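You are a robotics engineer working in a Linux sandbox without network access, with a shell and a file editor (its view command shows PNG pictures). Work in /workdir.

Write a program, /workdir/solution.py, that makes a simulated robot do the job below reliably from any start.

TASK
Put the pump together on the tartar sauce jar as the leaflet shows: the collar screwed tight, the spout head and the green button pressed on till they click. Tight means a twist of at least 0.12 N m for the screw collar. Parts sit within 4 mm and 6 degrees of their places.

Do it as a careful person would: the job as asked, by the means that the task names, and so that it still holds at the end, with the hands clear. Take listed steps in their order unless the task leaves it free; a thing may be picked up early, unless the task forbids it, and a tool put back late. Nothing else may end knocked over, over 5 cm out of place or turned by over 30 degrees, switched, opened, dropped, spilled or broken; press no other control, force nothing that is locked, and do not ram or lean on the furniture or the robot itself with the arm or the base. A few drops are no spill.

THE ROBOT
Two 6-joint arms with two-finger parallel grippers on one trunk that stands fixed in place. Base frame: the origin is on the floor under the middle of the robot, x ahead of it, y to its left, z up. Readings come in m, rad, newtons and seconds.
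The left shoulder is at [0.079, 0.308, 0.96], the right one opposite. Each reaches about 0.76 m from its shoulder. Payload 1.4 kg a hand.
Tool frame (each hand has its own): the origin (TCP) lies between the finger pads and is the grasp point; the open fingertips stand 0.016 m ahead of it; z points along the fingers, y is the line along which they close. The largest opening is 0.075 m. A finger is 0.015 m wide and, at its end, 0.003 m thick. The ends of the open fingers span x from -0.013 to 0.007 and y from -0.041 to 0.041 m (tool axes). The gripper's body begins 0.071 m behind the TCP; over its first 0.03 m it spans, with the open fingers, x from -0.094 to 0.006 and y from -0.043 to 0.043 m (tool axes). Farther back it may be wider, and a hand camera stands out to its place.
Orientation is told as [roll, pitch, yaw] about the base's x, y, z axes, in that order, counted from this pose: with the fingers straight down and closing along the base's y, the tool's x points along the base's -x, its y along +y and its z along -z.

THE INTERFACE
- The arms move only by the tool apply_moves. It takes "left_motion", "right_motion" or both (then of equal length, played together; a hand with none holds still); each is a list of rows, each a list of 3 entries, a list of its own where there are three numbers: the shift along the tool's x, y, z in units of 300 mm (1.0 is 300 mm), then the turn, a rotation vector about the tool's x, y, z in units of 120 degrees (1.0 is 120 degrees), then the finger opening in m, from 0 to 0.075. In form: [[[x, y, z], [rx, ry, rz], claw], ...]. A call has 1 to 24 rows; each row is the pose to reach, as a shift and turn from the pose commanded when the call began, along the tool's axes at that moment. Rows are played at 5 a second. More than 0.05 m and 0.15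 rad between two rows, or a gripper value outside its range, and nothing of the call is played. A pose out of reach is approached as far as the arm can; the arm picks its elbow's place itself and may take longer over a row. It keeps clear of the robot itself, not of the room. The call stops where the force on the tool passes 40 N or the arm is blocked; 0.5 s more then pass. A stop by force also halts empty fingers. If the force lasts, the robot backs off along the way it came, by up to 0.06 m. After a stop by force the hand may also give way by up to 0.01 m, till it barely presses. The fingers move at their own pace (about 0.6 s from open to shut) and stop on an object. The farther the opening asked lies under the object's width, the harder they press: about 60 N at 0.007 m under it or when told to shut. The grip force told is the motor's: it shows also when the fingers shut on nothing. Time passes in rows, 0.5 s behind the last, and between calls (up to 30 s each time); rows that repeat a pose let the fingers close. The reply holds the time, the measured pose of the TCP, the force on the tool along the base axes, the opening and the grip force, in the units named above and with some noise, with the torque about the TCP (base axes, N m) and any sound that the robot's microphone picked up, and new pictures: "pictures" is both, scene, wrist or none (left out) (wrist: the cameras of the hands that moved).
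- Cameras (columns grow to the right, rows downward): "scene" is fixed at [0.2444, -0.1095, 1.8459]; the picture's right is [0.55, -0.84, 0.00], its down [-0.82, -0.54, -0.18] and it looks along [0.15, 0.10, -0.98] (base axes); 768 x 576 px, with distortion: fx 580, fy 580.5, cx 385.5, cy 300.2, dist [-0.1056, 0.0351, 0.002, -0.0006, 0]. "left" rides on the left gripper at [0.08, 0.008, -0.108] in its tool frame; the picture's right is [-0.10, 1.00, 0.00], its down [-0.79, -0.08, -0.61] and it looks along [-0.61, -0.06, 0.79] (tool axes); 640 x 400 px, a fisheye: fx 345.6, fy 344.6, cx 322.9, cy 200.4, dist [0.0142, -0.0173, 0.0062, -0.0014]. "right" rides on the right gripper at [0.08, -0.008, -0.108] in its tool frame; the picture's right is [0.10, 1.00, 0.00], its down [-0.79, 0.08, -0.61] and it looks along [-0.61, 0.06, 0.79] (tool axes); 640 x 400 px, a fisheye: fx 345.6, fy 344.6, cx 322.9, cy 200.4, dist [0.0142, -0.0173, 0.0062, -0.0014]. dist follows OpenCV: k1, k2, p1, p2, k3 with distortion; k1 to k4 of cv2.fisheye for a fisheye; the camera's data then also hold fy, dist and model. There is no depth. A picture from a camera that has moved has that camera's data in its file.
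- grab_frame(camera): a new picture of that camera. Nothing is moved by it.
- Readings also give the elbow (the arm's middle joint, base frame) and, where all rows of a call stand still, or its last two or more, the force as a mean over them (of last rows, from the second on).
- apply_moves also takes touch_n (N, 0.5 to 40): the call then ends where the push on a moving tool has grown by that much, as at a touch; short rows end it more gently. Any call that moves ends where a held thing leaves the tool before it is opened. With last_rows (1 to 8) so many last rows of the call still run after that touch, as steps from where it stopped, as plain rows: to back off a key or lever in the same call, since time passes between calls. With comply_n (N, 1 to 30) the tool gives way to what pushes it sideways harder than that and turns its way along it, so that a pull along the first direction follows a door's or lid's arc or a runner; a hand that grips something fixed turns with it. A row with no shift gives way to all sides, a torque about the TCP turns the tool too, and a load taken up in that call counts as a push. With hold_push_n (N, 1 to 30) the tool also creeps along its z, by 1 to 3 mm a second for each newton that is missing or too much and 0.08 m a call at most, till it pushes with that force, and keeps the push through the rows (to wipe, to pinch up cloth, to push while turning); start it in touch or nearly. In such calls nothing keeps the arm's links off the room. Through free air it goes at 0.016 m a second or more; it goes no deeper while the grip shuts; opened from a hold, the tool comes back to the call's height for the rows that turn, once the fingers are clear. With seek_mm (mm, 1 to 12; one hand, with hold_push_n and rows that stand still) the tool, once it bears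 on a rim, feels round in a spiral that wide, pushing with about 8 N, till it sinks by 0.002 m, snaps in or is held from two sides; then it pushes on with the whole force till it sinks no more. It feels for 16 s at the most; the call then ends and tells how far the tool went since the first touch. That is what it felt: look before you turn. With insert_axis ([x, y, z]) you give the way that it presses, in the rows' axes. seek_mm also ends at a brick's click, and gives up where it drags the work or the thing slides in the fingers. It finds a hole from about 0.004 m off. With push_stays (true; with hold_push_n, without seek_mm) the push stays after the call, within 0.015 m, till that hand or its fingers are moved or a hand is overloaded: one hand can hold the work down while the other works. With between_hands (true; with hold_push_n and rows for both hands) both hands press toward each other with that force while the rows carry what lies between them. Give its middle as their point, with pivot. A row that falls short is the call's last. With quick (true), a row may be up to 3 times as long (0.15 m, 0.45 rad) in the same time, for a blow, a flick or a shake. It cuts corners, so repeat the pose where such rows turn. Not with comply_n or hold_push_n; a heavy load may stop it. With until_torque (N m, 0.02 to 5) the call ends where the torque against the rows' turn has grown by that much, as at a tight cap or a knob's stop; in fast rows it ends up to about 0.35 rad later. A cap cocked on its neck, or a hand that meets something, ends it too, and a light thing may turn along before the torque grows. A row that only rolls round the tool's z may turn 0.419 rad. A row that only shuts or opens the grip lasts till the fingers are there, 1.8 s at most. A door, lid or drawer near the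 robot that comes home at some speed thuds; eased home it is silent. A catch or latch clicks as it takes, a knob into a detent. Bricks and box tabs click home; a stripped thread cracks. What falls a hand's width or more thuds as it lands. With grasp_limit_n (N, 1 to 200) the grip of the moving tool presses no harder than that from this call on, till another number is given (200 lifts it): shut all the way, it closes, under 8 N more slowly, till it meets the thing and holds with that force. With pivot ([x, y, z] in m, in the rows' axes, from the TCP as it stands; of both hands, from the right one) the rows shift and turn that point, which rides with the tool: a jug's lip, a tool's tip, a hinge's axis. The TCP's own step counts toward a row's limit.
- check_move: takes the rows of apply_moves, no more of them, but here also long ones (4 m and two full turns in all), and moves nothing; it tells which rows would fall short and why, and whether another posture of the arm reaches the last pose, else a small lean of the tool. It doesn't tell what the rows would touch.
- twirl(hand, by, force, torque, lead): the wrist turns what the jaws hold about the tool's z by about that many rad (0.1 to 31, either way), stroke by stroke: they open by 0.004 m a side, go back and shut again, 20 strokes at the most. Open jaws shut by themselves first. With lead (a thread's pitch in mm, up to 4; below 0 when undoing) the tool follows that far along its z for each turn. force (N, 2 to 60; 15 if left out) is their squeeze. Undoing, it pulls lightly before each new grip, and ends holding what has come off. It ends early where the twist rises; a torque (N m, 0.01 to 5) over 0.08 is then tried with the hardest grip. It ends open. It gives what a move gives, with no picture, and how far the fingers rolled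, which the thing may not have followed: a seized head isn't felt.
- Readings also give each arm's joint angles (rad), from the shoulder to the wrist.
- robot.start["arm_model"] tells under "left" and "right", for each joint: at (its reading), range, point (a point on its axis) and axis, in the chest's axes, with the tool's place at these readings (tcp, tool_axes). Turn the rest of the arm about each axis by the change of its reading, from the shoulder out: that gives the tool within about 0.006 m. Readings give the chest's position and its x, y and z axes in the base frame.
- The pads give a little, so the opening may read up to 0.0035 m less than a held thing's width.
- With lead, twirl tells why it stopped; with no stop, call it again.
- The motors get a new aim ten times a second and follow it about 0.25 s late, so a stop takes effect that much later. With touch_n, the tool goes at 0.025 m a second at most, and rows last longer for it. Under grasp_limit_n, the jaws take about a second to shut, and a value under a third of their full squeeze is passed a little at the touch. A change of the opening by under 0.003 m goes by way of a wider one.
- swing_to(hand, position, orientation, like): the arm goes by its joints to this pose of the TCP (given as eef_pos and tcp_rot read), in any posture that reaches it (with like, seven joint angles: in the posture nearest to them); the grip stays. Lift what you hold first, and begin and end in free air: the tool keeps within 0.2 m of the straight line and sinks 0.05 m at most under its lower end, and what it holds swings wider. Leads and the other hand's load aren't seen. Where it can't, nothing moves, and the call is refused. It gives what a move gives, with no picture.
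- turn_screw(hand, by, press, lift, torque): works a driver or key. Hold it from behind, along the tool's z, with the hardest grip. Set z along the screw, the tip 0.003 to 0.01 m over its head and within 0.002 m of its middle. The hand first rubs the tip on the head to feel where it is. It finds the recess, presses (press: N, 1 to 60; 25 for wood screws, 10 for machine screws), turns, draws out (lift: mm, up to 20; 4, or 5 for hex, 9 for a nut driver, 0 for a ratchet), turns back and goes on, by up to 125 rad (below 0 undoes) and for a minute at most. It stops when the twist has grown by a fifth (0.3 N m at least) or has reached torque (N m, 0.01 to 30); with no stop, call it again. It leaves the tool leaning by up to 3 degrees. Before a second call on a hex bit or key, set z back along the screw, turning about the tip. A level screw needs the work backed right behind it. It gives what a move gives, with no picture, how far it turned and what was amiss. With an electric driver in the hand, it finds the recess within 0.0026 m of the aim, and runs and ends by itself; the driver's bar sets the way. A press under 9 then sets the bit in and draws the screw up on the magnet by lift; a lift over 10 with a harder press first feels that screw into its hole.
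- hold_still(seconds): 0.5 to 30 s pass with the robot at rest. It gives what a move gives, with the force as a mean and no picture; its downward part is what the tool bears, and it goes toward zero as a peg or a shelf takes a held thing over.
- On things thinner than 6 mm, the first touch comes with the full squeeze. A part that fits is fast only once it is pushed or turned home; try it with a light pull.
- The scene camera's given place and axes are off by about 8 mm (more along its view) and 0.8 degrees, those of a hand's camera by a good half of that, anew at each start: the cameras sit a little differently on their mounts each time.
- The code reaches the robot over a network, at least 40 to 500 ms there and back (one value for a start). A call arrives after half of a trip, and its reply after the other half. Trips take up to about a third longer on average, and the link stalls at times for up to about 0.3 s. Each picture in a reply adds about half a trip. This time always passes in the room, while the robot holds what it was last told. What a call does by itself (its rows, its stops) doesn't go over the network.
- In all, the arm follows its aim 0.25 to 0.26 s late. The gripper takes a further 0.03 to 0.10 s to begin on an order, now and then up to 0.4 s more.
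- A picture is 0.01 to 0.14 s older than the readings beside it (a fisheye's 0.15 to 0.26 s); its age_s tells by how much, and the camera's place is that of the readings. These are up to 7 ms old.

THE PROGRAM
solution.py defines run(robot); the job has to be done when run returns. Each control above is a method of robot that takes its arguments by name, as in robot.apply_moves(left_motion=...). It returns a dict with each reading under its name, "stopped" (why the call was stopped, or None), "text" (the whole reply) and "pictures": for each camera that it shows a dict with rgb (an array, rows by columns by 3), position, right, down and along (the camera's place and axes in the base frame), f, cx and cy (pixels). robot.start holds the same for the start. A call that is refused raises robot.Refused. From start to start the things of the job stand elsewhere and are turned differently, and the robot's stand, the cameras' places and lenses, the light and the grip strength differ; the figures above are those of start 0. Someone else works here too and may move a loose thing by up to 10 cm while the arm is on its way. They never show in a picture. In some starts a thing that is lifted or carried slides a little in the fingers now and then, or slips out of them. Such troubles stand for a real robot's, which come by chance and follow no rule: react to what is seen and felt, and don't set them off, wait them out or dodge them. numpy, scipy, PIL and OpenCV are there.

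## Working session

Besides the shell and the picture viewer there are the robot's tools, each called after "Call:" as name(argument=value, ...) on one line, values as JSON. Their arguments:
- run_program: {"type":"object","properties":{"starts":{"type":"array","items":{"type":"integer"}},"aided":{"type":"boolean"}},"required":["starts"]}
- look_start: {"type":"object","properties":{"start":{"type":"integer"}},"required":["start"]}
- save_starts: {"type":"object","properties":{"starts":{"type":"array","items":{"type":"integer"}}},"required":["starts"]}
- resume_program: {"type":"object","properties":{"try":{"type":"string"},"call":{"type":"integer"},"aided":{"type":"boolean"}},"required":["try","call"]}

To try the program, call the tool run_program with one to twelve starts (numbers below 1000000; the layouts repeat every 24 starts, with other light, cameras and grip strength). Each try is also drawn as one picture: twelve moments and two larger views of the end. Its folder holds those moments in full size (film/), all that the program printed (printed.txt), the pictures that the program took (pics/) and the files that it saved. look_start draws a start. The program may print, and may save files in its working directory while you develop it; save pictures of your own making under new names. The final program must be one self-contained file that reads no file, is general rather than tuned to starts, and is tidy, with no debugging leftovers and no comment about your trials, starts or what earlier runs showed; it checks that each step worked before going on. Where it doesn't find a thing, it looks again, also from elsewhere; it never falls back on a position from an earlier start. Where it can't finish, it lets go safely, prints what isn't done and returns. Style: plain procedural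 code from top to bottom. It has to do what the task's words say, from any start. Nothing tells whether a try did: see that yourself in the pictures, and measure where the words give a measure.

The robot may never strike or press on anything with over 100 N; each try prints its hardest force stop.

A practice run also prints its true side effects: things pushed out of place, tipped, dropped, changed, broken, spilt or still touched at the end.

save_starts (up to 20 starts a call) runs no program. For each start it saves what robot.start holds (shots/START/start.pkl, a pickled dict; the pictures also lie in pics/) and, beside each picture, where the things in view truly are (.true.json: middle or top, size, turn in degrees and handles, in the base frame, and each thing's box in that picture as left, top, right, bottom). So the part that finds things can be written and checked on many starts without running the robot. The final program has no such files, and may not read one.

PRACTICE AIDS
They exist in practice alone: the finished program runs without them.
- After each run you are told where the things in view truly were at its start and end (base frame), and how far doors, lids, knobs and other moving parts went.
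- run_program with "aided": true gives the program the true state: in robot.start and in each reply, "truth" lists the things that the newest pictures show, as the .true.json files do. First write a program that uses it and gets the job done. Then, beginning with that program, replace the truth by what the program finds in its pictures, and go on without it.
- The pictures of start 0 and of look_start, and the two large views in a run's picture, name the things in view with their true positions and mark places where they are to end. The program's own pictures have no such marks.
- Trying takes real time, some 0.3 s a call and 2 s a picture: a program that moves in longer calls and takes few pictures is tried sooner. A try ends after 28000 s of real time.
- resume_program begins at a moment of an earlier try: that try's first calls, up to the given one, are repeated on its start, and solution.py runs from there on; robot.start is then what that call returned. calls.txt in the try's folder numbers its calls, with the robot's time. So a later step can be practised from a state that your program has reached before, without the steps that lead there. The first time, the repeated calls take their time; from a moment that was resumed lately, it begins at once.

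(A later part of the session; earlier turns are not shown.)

```bash
cd /workdir; wc -l src/*; cat dev/build.sh; cat dev/t_job.py; ls dev; ls runs | tail -30
```

```text
   111 src/10_base.py
   255 src/20_arm.py
   127 src/25_shapes.py
   287 src/30_cam.py
   117 src/35_fit.py
   257 src/40_move.py
   319 src/45_find.py
   140 src/50_plan.py
    74 src/55_search.py
   165 src/60_act.py
   159 src/65_jar.py
   272 src/70_mount.py
   107 src/80_run.py
  2390 total
#!/bin/bash
# usage: build.sh [test file]   (dev build: core + debug helpers + optional test main)
cd /workdir; cat src/*.py dev/dbg.py > dev/core.py; cat dev/core.py "$@" > solution.py; python3 -m py_compile solution.py
PATIENCE = 5
CALL_LIMIT[0] = 760
_run = run
def run(robot):
    watchdog(5400, 1500)
    try: _run(robot)
    except TimeoutError as e: print("TIMEOUT", e)
a1.py
a1b.py
a1c.py
a2.py
a3.py
a4.py
a5.py
a6.py
a7.py
a8.py
a9.py
b1.py
b2.py
b3.py
b4.py
body.pkl
build.sh
cam.py
col.py
core.py
data.py
dbg.py
dims.py
dr2.py
drops.py
ed.py
edge.py
explore1.py
explore2.py
explore3.py
f1.py
f2.py
fine.py
fingers.py
fingers2.py
fitcal.py
found
found_030
g1.py
g2.py
gt.pkl
gt.py
guard.pkl
k1.py
kin.py
lag.py
lay.py
ld.py
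leaf.py
lg.py
m19.py
mc.py
mkworld.py
mock.py
n.sh
nud.py
ov.py
s1.py
s2.py
s3.py
sfm.py
sheet.py
shots.py
sp.py
t1.py
t2.py
t3.py
t53.py
t_drop.py
t_e1.py
t_e2.py
t_e3.py
t_e4.py
t_e5.py
t_e6.py
t_e7.py
t_e8.py
t_j.py
t_job.py
t_m1.py
t_plan.py
t_survey.py
tau.py
tr.py
vc.py
vw.py
022_start57
022_start58
022_start59
023_start53
024_start53
025_start53
026_start53
027_start51
028_start0
029_start51
030_start60
030_start61
030_start62
030_start63
030_start64
030_start65
030_start66
030_start67
030_start68
030_start69
030_start70
030_start71
031_start72
031_start73
031_start74
031_start75
031_start76
031_start77
031_start78
031_start79
```

```bash
cd /workdir; cat src/50_plan.py
```

```text
# ---------------------------------------------------------------- planning grips

PINCH = np.array([-.001, 0, .010])
YAWS, TILTS = np.meshgrid(np.arange(24) * np.pi / 12, np.radians([-60, -45, -30, -15, 0, 8, 16, 23, 30, 36, 42, 55, 70]), indexing="ij")
# For each part: how high up it the fingertips reach, its width there, and the turn after which it looks the same.
GRIPS = {"lid": (.014, .042, np.pi / 2), "barrel": (.1262, .042, 0), "ball": (.001, .014, 0), "spring": (.050, .022, 0), "plunger": (.080, .0114, 0),
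         "collar": (.008, .053, 0), "ring": (.0012, .026, 0), "spout": (.011, .0296, 2 * np.pi), "button": (.0015, .0374, 0)}
STEM = .0305, .0096
# For each part: what it goes on or into, the height of the mouth there, how high up the part it meets that,
# how high over the jar's foot it is let go, and how far off it may be sideways.
MOUNTS = {"lid": ("jar", .124, 0, .118, .001), "barrel": ("lid", .0343, .005, .0345, .001), "ball": ("barrel", .134, 0, .168, .002),
          "spring": ("barrel", .134, 0, .123, .0009), "plunger": ("barrel", .134, 0, .125, .0008), "collar": ("plunger", .1043, .022, .152, .0008),
          "ring": ("plunger", .1043, 0, .172, .0007), "spout": ("plunger", .1043, 0, .215, .0007), "button": ("spout", .0385, 0, .2455, .0007)}
AWKWARD = 6.0
JAR_REACH = .45


def by_stem(kind):
    """Which grips take the spout head by its stem: those across its tube, as it needs when it lies on its side."""
    return (np.abs(np.sin(YAWS)) > .9) & (kind == "spout")


def grips(kind):
    """The tool's poses in a part's own frame at which it may be gripped, by yaw and tilt.

    From the side the fingers reach less far round the plunger's rod, so that they can take it off the table.
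    """
    axes = tool_axes(YAWS, TILTS)
    height = np.where(by_stem(kind), STEM[0], GRIPS[kind][0]) + .006 * np.cos(TILTS) + .007 * np.abs(np.sin(TILTS))
    short = .0035 * np.sign(TILTS) * (np.abs(TILTS) > .75) * (kind == "plunger")
    return UP * height[..., None] - heading(YAWS) * short[..., None] - axes @ PINCH, axes


def grip_costs(kind):
    """What speaks against each grip on the part itself; the spout's tube has to lie between the fingers, or else under them."""
    crosswise = np.abs(np.sin(YAWS)) * (kind == "spout")
    return 2 * (TILTS - .15) ** 2 + np.select([by_stem(kind), crosswise < np.where(np.cos(YAWS) > 0, .55, .3)], [3, 2 * crosswise], np.inf)


def same_turns(kind):
    """The turns about its axis that leave a part looking the same, in steps of the grips' yaw."""
    return np.arange(0, 24, round(GRIPS[kind][2] * 12 / np.pi) or 1)


def lift_height(thing):
    """How far a hand is raised to be clear of the thing that it would grip."""
    return .055 if thing["kind"] in ("spring", "plunger", "lid", "collar", "spout") else .045


def pick_costs(world, thing, things):
    """The cost of each grip for taking the thing, for each arm; grips like those that have led to a setback cost more."""
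    kind, poses, costs = thing["kind"], compose(thing["pose"], grips(thing["kind"])), []
    for name, arm in world["arms"].items():
        cost = grip_costs(kind) + 40 * poses[1][..., 2, 1] ** 2
        usable = (cost < AWKWARD) & (norm(thing["pose"][0][:2] - arm["points"][0][:2]) < .76)
        cost[usable] += ease(arm, (poses[0][usable], poses[1][usable]), (0, .015, lift_height(thing)), min(GRIPS[kind][1] + .014, WIDE), things + [thing])
        for axes in [axes for who, what, axes in world["tried"] if (who, what) == (name, kind)]:
            cost += 1.5 * (norm(turn_vector(poses[1] @ axes.T)) < .45)
        costs.append(np.where(usable, cost, np.inf))
    return np.array(costs)


def place_costs(arm, kind, place, rise, things):
    """The cost of each grip for setting a part in at the place, turned as suits it best; a hand that lies flat sees little of the pump."""
    cost = ease(arm, compose(place, grips(kind)), (0, rise / 2, rise), GRIPS[kind][1] + .008, things)
    cost += 2 * AWKWARD * (by_stem(kind) | (TILTS > .9) & (kind != "spring"))
    return np.min([np.roll(cost, -steps, 0) for steps in same_turns(kind)], 0)


def best_grip(world, kind, costs):
    """The least of the costs, which are given for each arm, with its arm and grip."""
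    index, yaw, tilt = np.unravel_index(np.argmin(costs), np.shape(costs))
    note("grip", kind, np.min(costs, (1, 2)), np.degrees([YAWS[yaw, tilt], TILTS[yaw, tilt]]))  #DBG
    return np.min(costs), list(world["arms"].values())[index], tuple(part[yaw, tilt] for part in grips(kind))


def best_turn(world, arm, place, rise):
    """The place, turned as suits the arm best for setting down what it holds; None if no turn will do."""
    thing = arm["held"]
    axes = place[1] @ turn(np.multiply.outer(same_turns(thing["kind"]) * np.pi / 12, UP))
    poses = compose((np.broadcast_to(place[0], axes.shape[:-1]), axes), invert(thing["grasp"]))
    for lift in (.002, .006, .012):
        cost = ease(arm, raised(poses, lift), (0, rise / 2 - lift, rise - lift), arm["gap"] + .008, lying(world))
        if np.isfinite(cost.min()):
            return place[0], axes[cost.argmin()]


def plan_place(world, arm, place, rise):
    place = best_turn(world, arm, place, rise)
    if place is None:
        raise NoWay(f"the {arm['held']['kind']} can't be brought to its place as it is held")
    return place


def fits_in(world, thing, place, things):
    """Whether a thing would stand free at the place, with all of its foot on one floor."""
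    points = edges(dict(thing, pose=place), UP * 9)[0]
    feet = points[points[:, 2] < points[:, 2].min() + .004, None] + heading(np.arange(4) * np.pi / 2) * .01
    return distance(things, points + UP * .012).min() > .009 and np.ptp(floor_height(things, feet)) == 0 and inland(world, feet).min() > .005


def free_spots(world, thing, things, arms, count=8):
    """Places on the table or a board where a thing could stand with room for the fingers, the handiest for the arms first."""
    foot = norm(SHAPES[thing["kind"]][0]["half"]) + SHAPES[thing["kind"]][0]["radius"]
    spots = GRID[::3, ::3].reshape(-1, 3)
    floors = floor_height(things, spots[:, None] + heading(np.arange(12) * np.pi / 6) * (foot + .011))
    spots = spots * [1, 1, 0] + UP * floors[:, :1]
    near = np.min([distance([other], np.c_[spots[:, :2], np.full(len(spots), TABLE + height)], within=.2) - foot - margin for other in things
                   for height, margin in ((.0135, .02), (.06, .05)) if "board" not in other["kind"]], 0)
    for board in [other for other in things if "board" in other["kind"]]:
        for part in SHAPES[board["kind"]][1:]:
            near = np.minimum(near, norm((spots - compose(board["pose"], part["pose"])[0])[:, :2]) - part["radius"] - foot - .02)
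    reach = np.max([np.abs(norm(spots[:, :2] - arm["points"][0][:2]) - .39) for arm in arms], 0)
    cost = norm(spots - thing["pose"][0]) + 4 * np.maximum(reach - .08, 0) - 3 * np.minimum(near, .025)
    cost[(near < 0) | (np.ptp(floors, axis=1) > 0) | (inland(world, spots) < foot + .017)] = np.inf
    chosen = []
    while len(chosen) < count and np.isfinite(cost.min()):
        chosen.append(spots[cost.argmin()])
        cost[norm(spots - chosen[-1]) < .07] = np.inf
    return chosen


def plan_shift(world, thing, picks, things, onward=(0, 0)):
    """The cost, arm, grip and place for standing a thing elsewhere, from where it is easy to take on at the onward costs."""
    kind, arms, best = thing["kind"], list(world["arms"].values()), (np.inf, None, None, None)
    first = np.min(picks, (1, 2)).argmin()
    last = (np.min(onward, (1, 2)) + (np.arange(2) != first)).argmin() if np.ndim(onward) > 1 else first
    for count, position in enumerate(free_spots(world, thing, things, [arms[first], arms[last]])):
        there = [ease(arm, compose((position, np.eye(3)), grips(kind)), (0, .02, .045), min(GRIPS[kind][1] + .014, WIDE), things) for arm in arms]
        for steps in range(24):
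            turned = np.roll(there, -steps, 1)
            cost = np.min(turned + picks) + min(np.min(own + grip_costs(kind) + later) for own, later in zip(turned, onward)) + .3 * count
            place = position, turn(UP * steps * np.pi / 12)
            if cost < best[0] and fits_in(world, thing, place, things):
                best = cost, turned + picks, place
        if best[0] < 3 + .5 * count:
            break
    return (best[0], *best_grip(world, kind, best[1])[1:], best[2]) if np.isfinite(best[0]) else best
```

```bash
cd /workdir; cat src/60_act.py; cat dev/mc.py
```

```text
# ---------------------------------------------------------------- taking and setting down

def set_fingers(world, arm, opening, **options):
    arm["opening"] = opening
    return command(world, {arm["name"]: [arm["aim"]] * 2}, **options)


def view_slack(views):
    """How far off the views may be: little where the table's grain holds them."""
    return [freedom(*[.0006] * 3, *[.002] * 3) * (1 if view["ties"] >= 20 else 4) for view in views]


def grasp_freedom(arm):
    """How a held part may have shifted and turned between the pads."""
    thing, (position, axes) = arm["held"], tool_pose(arm)
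    return freedom(.003, .001, .003, .015, .03 if thing["kind"] == "spring" else .06, .06 if thing["kind"] in UNROUND else .015, axes=axes, about=position + axes @ PINCH - thing["pose"][0])


def sight(world, arm, thing, looseness):
    """Fits a thing to a new view from the hand, and the view to the things round it."""
    views, others = look(world, arm), lying(world, thing)
    near = [norm(middle_of(other) - thing["pose"][0]) < .35 and other["kind"] not in ("leaflet", "ball") and not other.get("lost") for other in others]
    anchors = [dict(other) for other, close in zip(others, near) if close and views[0]["ties"] < 40]
    before = thing["pose"], views[0]["pose"]  #DBG
    fit([thing] + anchors, [looseness] + [np.zeros((6, 0))] * len(anchors), views, [other for other, close in zip(others, near) if not close or not anchors],
        .008, view_slack(views))
    adopt(world, views)
    note("sight", thing["kind"], arm["name"], "score", thing["score"], thing["seen"], "moved", pose_error(thing["pose"], before[0]) * 1e3, "view", pose_error(views[0]["pose"], before[1]) * 1e3, [(t["kind"], round(float(t["score"]), 2), int(t["seen"])) for t in anchors if t["seen"] > 5])  #DBG
    views[0]["fitted"] = [dict(t) for t in world["things"]]  #DBG
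    tell(world, thing["kind"])  #DBG


def over(arm, goal, drop):
    """The tool's pose from which a dip by drop ends at goal."""
    way = chain(arm, arm["q"])[1][:, 1]
    return nudge(goal, way * drop / way[2])


def hover(world, arm, goal, above):
    """Brings the tool to the pose above, in a posture from which it can go on to goal."""
    low = solve(arm, goal)[0]
    travel(world, arm, solve(arm, above, low)[0], low)


def approach(thing, goal):
    """The pose from which the fingers come down on a thing; to the jar's wall they come along their own line."""
    slant = goal[1][..., 2] * [1, 1, 0] * .05 * (thing["kind"] == "jar")
    return raised((goal[0] - slant, goal[1]), lift_height(thing))


def draw_up(world, arm, least):
    """Raises the hand by at least so much, and on till it and what it holds are clear."""
    rises = np.arange(least, .18, .01)
    q, reached = solve(arm, raised(tool_pose(arm), rises), arm["q"])
    clear = room(lying(world), arm_balls(arm, q, arm["gap"], arm["held"])) > .003
    go_straight(world, arm, raised(tool_pose(arm), rises[(clear | ~reached).argmax()]), .006, free=False)


def reach_for(world, arm, thing, grip, opening):
    """Brings the open fingers round a thing, after a look whether it is still there."""
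    kind, before = thing["kind"], thing["pose"]
    arm["opening"], stray, lean = opening, .004 if kind == "ball" else .0015, .03 if lean_of(before[1]) > .03 else .003
    hover(world, arm, compose(before, grip), approach(thing, compose(before, grip)))
    sight(world, arm, thing, freedom(stray, stray, lean / 30, lean, lean, .02 * (kind in UNROUND), about=middle_of(thing) - before[0]))
    if thing["score"] < LEAST_SCORE or norm(thing["pose"][0] - before[0]) > 3 * stray + .001:
        lose(thing, f"the {kind} isn't where it was")
    goal = compose(thing["pose"], grip)
    go_straight(world, arm, over(arm, goal, .008), .008)
    tips = goal[0] + FINGER_OUTLINE[1:3] @ goal[1].T
    if (tips[:, 2] - floor_height(lying(world), tips)).min() < .0035:
        settle(world, arm, over(arm, goal, .006), PINCH, (.002, .003, .04, .08), 4)
        dip(world, arm, tool_pose(arm)[0][2] - goal[0][2] + .003)
    else:
        settle(world, arm, raised(goal, .001), PINCH, (.002, .0013 if kind == "barrel" else .002, .04, .05), 6)
    note("reached", kind, pose_error(tool_pose(arm), goal) * 1e3, "F", arm["force"])  #DBG


def take(world, arm, thing, grip):
    """Grips a part and lifts it clear."""
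    kind = thing["kind"]
    height, width = STEM if kind == "spout" and abs(grip[1][0, 1]) > .9 else GRIPS[kind][:2]
    roomy = room(lying(world, thing), arm_balls(arm, solve(arm, raised(compose(thing["pose"], grip), .003))[0], width + .026)) > 0
    opening = min(width + (.024 if roomy else .014), WIDE)
    world["last grip"] = arm["name"], kind, compose(thing["pose"], grip)[1]
    reach_for(world, arm, thing, grip, opening)
    set_fingers(world, arm, 0, grasp_limit_n=30)
    note("gripped", kind, arm["gap"], pose_error(tool_pose(arm), compose(thing["pose"], grip)) * 1e3, "F", arm["force"])  #DBG
    if not .65 * width < arm["gap"] < width + .003:
        set_fingers(world, arm, opening)
        lose(thing, f"the fingers missed the {kind}")
    position, axes = compose(invert(tool_pose(arm)), thing["pose"])
    middle, axes = spot((position, axes), height + .007) * [1, 0, 1], turn(np.cross(axes[:, 2], unit(axes[:, 2] * [1, 0, 1]))) @ axes
    arm["held"] = thing
    thing.update({"home": thing["pose"][0], "grasp": (middle - axes[:, 2] * (height + .007), axes), "least gap": min(arm["gap"], .03 if kind == "barrel" else 1) - .004})
    go_straight(world, arm, raised(tool_pose(arm), .015), .004, free=False)
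    draw_up(world, arm, lift_height(thing) - .015)


def hold_pose(arm, place):
    """The tool's pose that brings what it holds to the place."""
    return compose(place, invert(arm["held"]["grasp"]))


def let_go(world, arm):
    """Opens the fingers a little and draws the hand up."""
    thing, arm["held"] = arm["held"], None
    set_fingers(world, arm, min(arm["gap"] + .016, WIDE))
    if arm["gap"] < arm["opening"] - .004:
        note("FINGERS BLOCKED", arm["gap"], arm["opening"])  #DBG
        set_fingers(world, arm, max(arm["gap"] - .001, 0))
    draw_up(world, arm, lift_height(thing))


def set_down(world, arm, place):
    """Stands what the hand holds at the place."""
    thing = arm["held"]
    place = plan_place(world, arm, place, .04)
    hover(world, arm, hold_pose(arm, place), hold_pose(arm, raised(place, .04)))
    sight(world, arm, thing, grasp_freedom(arm) * (thing["kind"] != "ball"))
    thing["grasp"] = compose(invert(tool_pose(arm)), thing["pose"])
    goal = hold_pose(arm, place)
    go_straight(world, arm, over(arm, goal, .009), .008)
    settle(world, arm, over(arm, goal, .006), thing["grasp"][0], (.004, .003, .025, .1), 4)
    dip(world, arm, thing["pose"][0][2] - place[0][2] + .003)
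    note("set down", thing["kind"], pose_error(thing["pose"], place) * 1e3, arm["force"])  #DBG
    thing["pose"] = np.r_[thing["pose"][0][:2], place[0][2]], turn(yaw_of(thing["pose"][1]) * UP)
    let_go(world, arm)


def put_aside(world, arm):
    """Stands what the hand holds back where it was, or else at the nearest free spot that it can reach."""
    thing, things = arm["held"], lying(world)
    home = np.r_[thing["home"][:2], floor_height(things, thing["home"])]
    for position in [home] * int(home[2] < TABLE + .01) + free_spots(world, thing, things, [arm], 20):
        for yaw in np.arange(12) * np.pi / 6 if thing["kind"] == "spout" else (0,):
            place = position, turn((yaw_of(thing["pose"][1]) + yaw) * UP)
            if fits_in(world, thing, place, things) and best_turn(world, arm, place, .04) is not None:
                return set_down(world, arm, place)
    raise NoWay(f"no place to put the {thing['kind']} down")


def move_away(world, thing, ghosts):
    """Stands a part elsewhere, clear of the ghosts. Tells whether there was a way to."""
    cost, arm, grip, place = plan_shift(world, thing, pick_costs(world, thing, lying(world, thing)), lying(world, thing) + ghosts)
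    note("CLEAR", thing["kind"], cost, thing["pose"][0], place and place[0])  #DBG
    if arm:
        take(world, arm, thing, grip)
        set_down(world, arm, place)
    return bool(arm)


def loose_parts(world, *but):
    return [thing for thing in lying(world, *but) if thing["kind"] in GRIPS and not thing.get("seated")]


def make_room(world, thing, cost):
    """Stands the part elsewhere that does most to keep the hands from the thing, which costs so much to take. Tells whether it did."""
    near = [other for other in loose_parts(world, thing) if norm(other["pose"][0] - thing["pose"][0]) < .3]
    costs = [pick_costs(world, thing, lying(world, thing, other)).min() for other in near]
    for k in np.argsort(costs):
        ghosts = [dict(kind="jar", pose=(position, np.eye(3))) for position in (near[k]["pose"][0], thing["pose"][0])]
        if costs[k] < cost - 2 and move_away(world, near[k], ghosts):
            return True
    return False

from mock import *
import mock
def setup(w,verbose):
    log=[]
    w['elbow room']=0.;w['troubles']=(core.Setback,);w['shots']=[]
    core.note=(lambda *a:(log.append(a),print(*[round(float(x),4) if isinstance(x,(float,np.floating)) else x for x in a]))) if verbose else lambda *a:log.append(a)
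    m=w['robot']=Mock(w);take_readings(w,m.reply())
    def look(world,*arms):
        return [dict(name=a['name'],pose=compose(tool_pose(a),a['camera']),ties=50) for a in arms]
    def fit(things,*a,**k):
        for t in things: t.update(score=.3,seen=100)
    def locate(world,kind):
        t=[t for t in world['things'] if t['kind']==kind and not t.get('seated')][0];t['lost']=False;return t
    def search(world,kind,lost=None): lost['lost']=False;return lost
    core.look,core.fit,core.read_label,core.locate,core.search=look,fit,lambda *a:None,locate,search
    return log
def fallen(w,t,rng,upright):
    k=t['kind'];jar=named(w,'jar');others=lying(w,t)
    for _ in range(200):
        f=rng.uniform(.1,.9);p=t['pose'][0]*(1-f)+jar['pose'][0]*f+rng.normal(size=3)*.04
        lean={'barrel':1.52,'spring':np.pi/2,'plunger':1.635,'collar':np.pi/2,'ring':np.pi/2}.get(k,0)*(not upright)
        R=turn(UP*rng.uniform(0,7))@(turn([0,-.1,0])@turn([rng.choice([-1,1])*1.62,0,0]) if k=='spout' and not upright else turn([0,lean,0]))
        g=dict(t,pose=(p-R@SHAPES[k][0]['middle'],R));P=edges(g,UP*9)[0];fl=floor_height(others,P)
        g['pose']=raised(g['pose'],fl.max()-P[:,2].min()+.0005);P=edges(g,UP*9)[0]
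        if k=='ball': g['pose']=np.r_[p[:2],fl.max()],np.eye(3);P=edges(g,UP*9)[0]
        if np.ptp(fl)==0 and fl.max()<.75 and distance([o for o in others if 'board' not in o['kind']],P).min()>.001 and distance(others,P+UP*.002).min()>0 and inland(w,P).min()>0:
            t['pose']=g['pose'];tidy_axes(t);return
if __name__=='__main__':
  v='-v' in sys.argv;up='-u' in sys.argv;args=[a for a in sys.argv[1:] if a[0]!='-']
  for kind in args[0].split(','):
    before={'lid':'drawing','barrel':'the_lid_in','ball':'the_barrel_in','spring':'the_ball_in','plunger':'the_spring_in','collar':'the_plunger_in','ring':'screwing','spout':'the_ring_in','button':'the_spout_in'}[kind]
    for n in map(int,args[1:]):
        s=60+n%12;fs=sorted(glob.glob(f'/workdir/runs/030_start{s}/cp*{before}*.pkl'))
        if not fs: continue
        w=pickle.load(open(fs[-1],'rb'));log=setup(w,v);t=core.locate(w,kind);fallen(w,t,np.random.default_rng(n),up);p=middle_of(t)[:2].copy();ax=np.degrees(np.arctan2(*t['pose'][1][1::-1,2]))
        mock.GAP['spout']=.029
        if kind=='spout':
            tk=core.__dict__.setdefault('_take',core.take)
            def take(world,arm,thing,grip): mock.GAP['spout']=.008 if abs(grip[1][0,1])>.9 else .029;tk(world,arm,thing,grip)
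            core.take=take
        t0=time.process_time();ok='OK';import io,contextlib
        try:
            with contextlib.redirect_stdout(sys.stdout if v else io.StringIO()): core.persist(w,core.mount,kind,1)
        except core.Setback as e: ok='FAIL'
        except Exception: ok='CRASH';traceback.print_exc()
        print(kind,n,ok,p,'ax %.0f'%ax,'jar %.0f'%(norm(p-named(w,'jar')['pose'][0][:2])*1e3),*['%s%.1f%s'%(a[3][0],a[2],'>%.1f'%a[5] if np.isfinite(a[5]) else '') for a in log if a[0]=='FETCH'],*[a[1] for a in log if a[0]=='CLEAR'],*{str(a[1])[-28:] for a in log if a[0]=='SETBACK'},'%.0fs'%(time.process_time()-t0),flush=True)
```

```bash
cd /workdir; cat src/70_mount.py src/80_run.py
```

```text
# ---------------------------------------------------------------- setting parts in

# How loosely each part sits: sideways, in height, in lean and in yaw.
LOOSENESS = {"jar": (.0007, .0003, .001, .004), "lid": (.0007, .0004, .002, .005), "barrel": (.0005, .0004, .004, 0), "plunger": (.0005, .001, .03, 0),
             "collar": (.0005, .001, .01, 0), "ring": (.0005, .001, .02, 0), "spout": (.0007, .0007, .02, .03), "button": (.0007, .0007, .02, 0)}
STILL_THERE = .35
PITCH, THREAD = .003, .0094
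TIGHT = .3


def seat_pose(world, kind):
    """Where a part is to be when it is let go."""
    jar, parts = named(world, "jar"), pump(world)
    axis = jar if kind == "lid" else named(world, "lid" if kind == "barrel" else "barrel")
    tops = [thing["pose"][0][2] + SHAPES[thing["kind"]][0]["high"] for thing in parts if kind == "ring" and thing["kind"] in ("collar", "ring")]
    height = max(tops) - .0005 if tops else jar["pose"][0][2] + MOUNTS[kind][3]
    yaw = yaw_of(jar["pose"][1]) + (label_side(world) * np.pi / 2 if kind == "spout" else 0)
    return np.r_[spot(axis["pose"], .12 * (axis["kind"] == "barrel"))[:2], height], turn(yaw * UP)


def mouth_pose(world, thing):
    """Where a part is when it just meets what it goes on or into, turned as near to its present yaw as it may be."""
    base, height, lead = MOUNTS[thing["kind"]][:3]
    yaw, period = yaw_of(thing["pose"][1]), GRIPS[thing["kind"]][2]
    if period:
        yaw += wrap(yaw_of(seat_pose(world, thing["kind"])[1]) - yaw, period)
    return spot(named(world, base)["pose"], height) - UP * lead, turn(yaw * UP)


def rise_for(world, thing):
    """How far over its seat a part is clear of the pump."""
    return mouth_pose(world, thing)[0][2] + MOUNTS[thing["kind"]][2] + .022 - seat_pose(world, thing["kind"])[0][2]


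def fetch(world, thing):
    """Has a hand take a part so that it can set it in. Where no grip is good for both, the part or one beside it is first stood elsewhere."""
    kind = thing["kind"]
    for tries in range(4):
        things = lying(world, thing)
        onward = [place_costs(arm, kind, seat_pose(world, kind), rise_for(world, thing), things) for arm in world["arms"].values()]
        picks = pick_costs(world, thing, things)
        cost, arm, grip = best_grip(world, kind, picks + onward)
        if tries < 2 and picks.min() > AWKWARD - 1 and make_room(world, thing, picks.min()):
            continue
        relay = plan_shift(world, thing, picks, things, onward) if cost > AWKWARD and tries < 3 else (np.inf,)
        note("FETCH", kind, cost, arm["name"], "shift", relay[0])  #DBG
        if not relay[0] < cost - 1:
            break
        take(world, relay[1], thing, relay[2])
        set_down(world, relay[1], relay[3])
    if not np.isfinite(cost):
        raise NoWay(f"there is no way to take the {kind} to its place")
    take(world, arm, thing, grip)
    return arm


def measure(world, arm, thing, looseness, anew):
    """Fits a part and the pump to new views from both hands; anew, it reckons with the pump having shifted."""
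    views, parts = look(world, arm, other_arm(world, arm)), [other for other in pump(world) if other is not thing and other["kind"] not in DROP_IN]
    freedoms = [freedom(*np.repeat(LOOSENESS[other["kind"]], (2, 1, 2, 1))) * (1 if anew else .25) for other in parts]
    before = [t["pose"] for t in [thing] + parts + views]  #DBG
    fit([thing] + parts, [looseness] + freedoms, views, lying(world, thing, *parts), .007 * anew, [slack * (1 if anew else .6) for slack in view_slack(views)])
    adopt(world, views)
    if arm["held"]:
        thing["grasp"] = compose(invert(tool_pose(arm)), thing["pose"])
    note("measure", *[f'{t.get("kind", t.get("name"))} {t.get("score", 0):.2f}/{t.get("seen", 0)} {pose_error(t["pose"], b) * 1e3}' for t, b in zip([thing] + parts + views, before)])  #DBG
    for view in views: view["fitted"] = [dict(t) for t in world["things"]]  #DBG
    tell(world)  #DBG
    if np.average([other["score"] for other in parts], weights=[other["seen"] + 1 for other in parts]) < LEAST_SCORE:
        lose(named(world, "jar"), "the jar isn't where it was")
    if anew:
        read_label(world, views)


def line_up(world, arm):
    """Brings the held part to where a short dip takes it into the mouth. Returns its height over that."""
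    thing = arm["held"]
    kind, marker = thing["kind"], (UP * MOUNTS[thing["kind"]][2], np.eye(3))
    within = np.array([MOUNTS[kind][4], .002, .03, .02 if GRIPS[kind][2] else .3])
    for count in range(7):
        measure(world, arm, thing, grasp_freedom(arm) * (kind != "ball") * (.4 if count else 1), count == 0)
        mouth = mouth_pose(world, thing)
        height = thing["pose"][0][2] - mouth[0][2]
        goal = over(arm, hold_pose(arm, mouth), np.clip(height, .0035, .0055))
        error = pose_error(compose(compose(goal, thing["grasp"]), marker), compose(thing["pose"], marker))
        note("line up", kind, count, error * 1e3, "height", height * 1e3)  #DBG
        if misfit(error, within) < 1 + .1 * count or count == 6:
            return height
        if height > .012:
            go_straight(world, arm, over(arm, hold_pose(arm, mouth), .008), .008)
        settle(world, arm, goal, compose(thing["grasp"], marker)[0], within * .8)


def press(world, arm):
    """Presses the held part straight down, harder and harder till it clicks."""
    thing = arm["held"]
    set_fingers(world, arm, 0, grasp_limit_n=60)
    park(world, other_arm(world, arm))
    start = tool_pose(arm)
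    for force in (5, 9, 14, 19, 24, 29, 33, 37):
        q = solve(arm, raised(start, tool_pose(arm)[0][2] - start[0][2]), arm["q"])[0]
        aim = q - force * point_jacobian(arm, thing["pose"][0])[2] / JOINT_STIFFNESS
        reply = command(world, {arm["name"]: [(arm["aim"] + aim) / 2, aim, aim]})
        note("  press", force, pose_error(tool_pose(arm), start) * 1e3, "F", arm["force"], reply[arm["name"] + "_ft_torque"], arm["gap"])  #DBG
        if thing.get("seated") or reply["stopped"]:
            break
    command(world, {arm["name"]: list(np.linspace(arm["aim"], arm["q"], 4)[1:])})
    note("  unloaded", pose_error(tool_pose(arm), start) * 1e3, "F", arm["force"], "height", (thing["pose"][0][2] - TABLE) * 1e3)  #DBG


def rub(world, arm, goal):
    """Leads the held part round in a small spiral while it presses lightly toward goal, so that it finds the mouth."""
    angles, radii = np.arange(20) * np.pi / 4, np.r_[np.linspace(.001, .003, 18), .001, 0]
    shifts = np.c_[heading(angles), np.outer(7 * np.sin(angles / 2), UP)] * radii[:, None]
    go_along(world, arm, list(solve(arm, hold_pose(arm, nudge(goal, shifts)), arm["q"])[0]), free=False)


def enter(world, arm):
    """Takes the held part over the pump and dips it in, or presses it on; where it stays on a rim, it is lifted and lined up again."""
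    thing, watcher = arm["held"], other_arm(world, arm)
    kind, rise = thing["kind"], rise_for(world, thing)
    seat = plan_place(world, arm, seat_pose(world, kind), rise)
    hover(world, arm, hold_pose(arm, seat), hold_pose(arm, raised(seat, rise)))
    for count in range(4):
        if (not count or parked(watcher)) and not watch(world, watcher, mouth_pose(world, thing)[0] + UP * .005, drop=rise + .01):
            raise NoWay("the other hand's camera has no view of the work")
        height = line_up(world, arm)
        if kind == "ball":
            return
        mouth = mouth_pose(world, thing)
        probe = min(mouth[0][2] - seat_pose(world, kind)[0][2], .012)
        sunk = mouth[0][2] - (.002 if kind in SNAP_ON else .55 * probe)
        dip(world, arm, height + probe + .002)
        note("dipped", kind, pose_error(thing["pose"], mouth) * 1e3, "F", arm["force"])  #DBG
        if thing["pose"][0][2] > sunk and not thing.get("seated"):
            rub(world, arm, raised(mouth, -probe))
            note("  RUBBED", kind, pose_error(thing["pose"], mouth) * 1e3, "F", arm["force"])  #DBG
        if thing["pose"][0][2] < sunk and not thing.get("seated"):
            if kind not in SNAP_ON:
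                return
            press(world, arm)
        if thing.get("seated"):
            return
        go_straight(world, arm, hold_pose(arm, raised(mouth, .007)), .004, free=False)
    raise Setback(f"the {kind} doesn't go in")


def wobble(world, arm, goal, lean):
    """Leads the held part round in a cone about the mouth while it presses lightly toward goal, which levers a caught edge off the rim."""
    base, height = MOUNTS[arm["held"]["kind"]][:2]
    pivot = spot(named(world, base)["pose"], height)
    leans = heading(np.arange(15) * np.pi / 5) * lean * np.r_[.5, np.ones(12), .5, 0][:, None]
    go_along(world, arm, list(solve(arm, hold_pose(arm, compose((pivot, turn(leans)), (goal[0] - pivot, goal[1]))), arm["q"])[0]), free=False)


def lower(world, arm):
    """Slides the held part down to its seat, in short steps at first; where it catches, it is wobbled free."""
    thing, step, lean = arm["held"], .008, .05
    seat = seat_pose(world, thing["kind"])[0], mouth_pose(world, thing)[1]
    for _ in range(14):
        height, lag = thing["pose"][0][2] - seat[0][2], arm["lag"].copy()
        if height < .008:
            if thing["kind"] != "spring":
                dip(world, arm, max(height, 0) + .003)
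            note("touched", thing["kind"], pose_error(thing["pose"], seat) * 1e3, "F", arm["force"])  #DBG
            return
        goal = raised(seat, max(height - step, .003))
        go_straight(world, arm, hold_pose(arm, goal), .005)
        error, step = pose_error(thing["pose"], goal), min(2 * step, .025)
        note("  lowered", thing["kind"], height * 1e3, error * 1e3, "F", arm["force"], (arm["aim"] - arm["q"]) * 1e3)  #DBG
        if error[2] > .0045 and goal[0][2] + error[2] - seat[0][2] > .008:
            if lean > .1:
                break
            arm["lag"] = lag
            wobble(world, arm, raised(goal, error[2] - .006), lean)
            note("  WOBBLED", lean, pose_error(thing["pose"], raised(goal, error[2])) * 1e3, "F", arm["force"])  #DBG
            step, lean = .008, lean + .015
    raise Setback(f"the {thing['kind']} doesn't slide down")


def check_seat(world, arm, thing, sunk=0.0):
    """Looks whether a part that has been let go sits as it should; one that is fast already can't be set in anew."""
    kind = thing["kind"]
    thing["pose"] = seat_pose(world, kind)[0] - UP * sunk, mouth_pose(world, thing)[1]
    if parked(other_arm(world, arm)):
        watch(world, other_arm(world, arm), middle_of(thing))
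    measure(world, arm, thing, freedom(.001, .001, .003, .03, .03, .03 * (kind in UNROUND)), True)
    error = pose_error(thing["pose"], (seat_pose(world, kind)[0] - UP * sunk, mouth_pose(world, thing)[1]))
    note("SEAT", kind, thing["score"], error * 1e3, "height", (thing["pose"][0][2] - TABLE) * 1e3)  #DBG
    missing, askew = thing["score"] < LEAST_SCORE, misfit(error, np.array([.0045, .004, .1, .1])) > 1
    if thing.get("seated") and (missing or askew):
        world["flaws"].append(f"the {kind} doesn't seem to sit right")
    elif missing:
        lose(thing, f"the {kind} isn't at its place")
    elif askew:
        raise Setback(f"the {kind} doesn't sit right")
    thing["seated"] = True


def check_drop(world, arm, thing):
    """Looks whether a part that has been let go at the barrel's mouth has dropped in, out of sight."""
    measure(world, arm, thing, freedom(.001, .001, .003, .03, .03, 0), True)
    note("DROP", thing["kind"], thing["score"], thing["seen"])  #DBG
    if thing["score"] > STILL_THERE:
        raise Setback(f"the {thing['kind']} is caught at the barrel's mouth")
    thing.update(seated=True, pose=raised(named(world, "barrel")["pose"], .02))


def mount(world, kind, count):
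    """Sets a part of the kind in, so that count of them are."""
    if sum(thing["kind"] == kind for thing in pump(world)) >= count:
        return
    locate(world, "jar")
    arm = next((arm for arm in world["arms"].values() if arm["held"]), None) or fetch(world, locate(world, kind))
    thing = arm["held"]
    checkpoint(world, kind + "_taken")  #DBG
    enter(world, arm)
    if kind not in SNAP_ON + ("ball",):
        lower(world, arm)
    let_go(world, arm)
    (check_drop if kind in DROP_IN else check_seat)(world, arm, thing)


def screw_path(arm, axis, start, angles):
    """The joint angles that take the tool from start down the thread, clockwise by each of the angles."""
    angles = np.reshape(angles, (-1, 1))
    return list(solve(arm, compose((axis - UP * PITCH * angles / 2 / np.pi, turn(-angles * UP)), (start[0] - axis, start[1])))[0])


def holds_twist(world, arm, axis):
    """Twists the gripped collar on by small steps, and tells whether it stands up to the twist that makes it tight."""
    for _ in range(8):
        step = screw_path(arm, axis, tool_pose(arm), .025)[0] - solve(arm, tool_pose(arm), arm["q"])[0]
        twist = command(world, {arm["name"]: [arm["aim"] + step] * 3})[arm["name"] + "_ft_torque"][2]
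        note("  twist", twist, yaw_of(tool_pose(arm)[1]) * 1e3, arm["force"])  #DBG
        if twist > TIGHT:
            break
    command(world, {arm["name"]: [arm["q"]] * 2})
    return twist > TIGHT


def tighten(world):
    """Screws the collar on, stroke by stroke, till the twist tells that it is tight."""
    collar, arms = named(world, "collar"), list(world["arms"].values())
    collar["pose"] = collar["pose"][0], np.eye(3)
    costs = [ease(arm, compose(collar["pose"], grips("collar")), (0, .02), WIDE - .004, lying(world)) + grip_costs("collar") for arm in arms]
    above = [ease(arm, compose(collar["pose"], grips("collar")), (lift_height(collar),), WIDE, lying(world)) for arm in arms]
    cost, arm, grip = best_grip(world, "collar", np.max([np.roll(costs, steps, 1) for steps in range(7)], 0) + .3 * np.array(above))
    if not np.isfinite(cost):
        raise NoWay("the collar can't be reached to turn it")
    park(world, other_arm(world, arm))
    reach_for(world, arm, collar, grip, WIDE)
    axis, tight = collar["pose"][0], False
    start = compose((axis, np.eye(3)), grip)
    for stroke in range(18):
        set_fingers(world, arm, 0, grasp_limit_n=15)
        if not .045 < arm["gap"] < .056:
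            raise Setback("the fingers missed the collar")
        held = tool_pose(arm)
        reply = follow(world, {arm["name"]: screw_path(arm, axis, raised(held, -.001), np.linspace(0, np.pi / 2, 14)[1:])}, free=False, until_torque=.2)
        turned = -turn_vector(tool_pose(arm)[1] @ held[1].T)[2]
        note("stroke", stroke, turned, "from", pose_error(held, start) * 1e3, "F", arm["force"], reply[arm["name"] + "_ft_torque"], arm["gap"])  #DBG
        tight = reply["stopped"] and holds_twist(world, arm, axis)
        set_fingers(world, arm, WIDE)
        if tight:
            break
        start = raised(start, -PITCH * turned / 2 / np.pi)
        go_along(world, arm, screw_path(arm, axis, start, np.linspace(turned, 0, int(turned / .13) + 2)[1:]))
    draw_up(world, arm, .05)
    if not tight:
        raise Setback("the collar doesn't get tight")
    check_seat(world, arm, collar, THREAD)

# ---------------------------------------------------------------- the job

PATIENCE = 8


def look_over(world):
    """Calibrates the arms and finds what there is on the table."""
    scene = new_view(world, "scene", world["robot"].start["pictures"]["scene"])
    for arm in world["arms"].values():
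        swing(world, arm, solve(arm, (np.array([.3, .42 * arm["side"], 1.0]), tool_axes(0., .1)))[0])
    views = look_round(world)
    register(world, [scene], .01)
    survey(world, views + [scene])
    if any(thing["kind"] == "jar" for thing in world["things"]):
        read_label(world, views + [scene])


def find_the_rest(world):
    """Searches for the things that haven't shown yet; what still doesn't is searched for again when its turn comes."""
    for kind in dict.fromkeys(["jar"] + PARTS):
        for _ in range(max(PARTS.count(kind), 1) - sum(thing["kind"] == kind for thing in world["things"])):
            with suppress(Setback):
                search(world, kind)


def find_again(world, thing):
    """Finds a lost thing. A part that was lost over the pump may well have dropped into its place."""
    kind, arm = thing["kind"], min(world["arms"].values(), key=parked)
    if kind != "jar" and norm((thing["pose"][0] - locate(world, "jar")["pose"][0])[:2]) < (.006 if kind in DROP_IN else .015):
        thing["lost"] = False
        with suppress(Setback):
            (check_drop if kind in DROP_IN else check_seat)(world, arm, thing)
    if thing["lost"]:
        search(world, kind, thing)


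def recover(world, keep_hold):
    """Gets back to where a step can begin: the hands clear, empty unless they are to keep hold, and all things' places known."""
    for arm in world["arms"].values():
        if arm["held"] and arm["held"].get("seated"):
            let_go(world, arm)
        set_fingers(world, arm, arm["opening"] if arm["held"] else max(arm["opening"], min(arm["gap"] + .016, WIDE)))
        check_hold(arm)
        if not parked(arm):
            draw_up(world, arm, .04)
    for thing in sorted(world["things"], key=lambda thing: thing["kind"] != "jar"):
        if thing.get("lost"):
            find_again(world, thing)
    for arm in world["arms"].values():
        if arm["held"] and not keep_hold:
            put_aside(world, arm)


def persist(world, step, *arguments):
    """Does a step, and after a setback does it again: with another grip, and with smaller margins where there was no way."""
    world.update({"elbow room": 0.0, "tried": []})
    patience, daring = PATIENCE, 0
    for attempt in range(PATIENCE):
        for arm in world["arms"].values():
            arm["daring"] = min(daring, 2)
        try:
            if attempt:
                recover(world, step is mount and attempt % 2)
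            world.pop("last grip", None)
            return step(world, *arguments)
        except world["troubles"] as trouble:
            print(f"Setback: {trouble}.")
            note("SETBACK", trouble, "" if isinstance(trouble, Setback) else __import__("traceback").format_exc())  #DBG
            if "last grip" in world:
                world["tried"].append(world.pop("last grip"))
            daring += isinstance(trouble, NoWay)
            patience -= 4 if isinstance(trouble, NotFound) else 1
            if patience <= 0:
                raise Setback(str(trouble)) from trouble


def stand_back(world):
    """Leaves the hands empty and clear of the work, as far as can be."""
    for arm in world["arms"].values():
        for step in (put_aside, let_go, park):
            try:
                if step is park or arm["held"] and not (step is put_aside and arm["held"].get("seated")):
                    step(world, arm)
            except world["troubles"] as trouble:
                print(f"Setback: {trouble}.")


def run(robot):
    robot = Counted(robot)  #DBG
    world = new_world(robot)
    steps = [("looking the table over", look_over), ("finding all parts", find_the_rest), ("drawing the jar near", bring_jar)]
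    for index, kind in enumerate(PARTS):
        steps.append((f"setting the {kind} in", mount, kind, PARTS[:index + 1].count(kind)))
        if kind == "collar":
            steps.append(("screwing the collar tight", tighten))
    try:
        while steps:
            persist(world, *steps[0][1:])
            checkpoint(world, steps[0][0].replace(" ", "_"))  #DBG
            steps.pop(0)
        print("The pump is together" + "".join(f", but {flaw}" for flaw in world["flaws"]) + ".")
    except Setback:
        print("Not done: " + ", ".join(step[0] for step in steps) + ".")
    finally:
        dump_shots(world)  #DBG
        stand_back(world)
```

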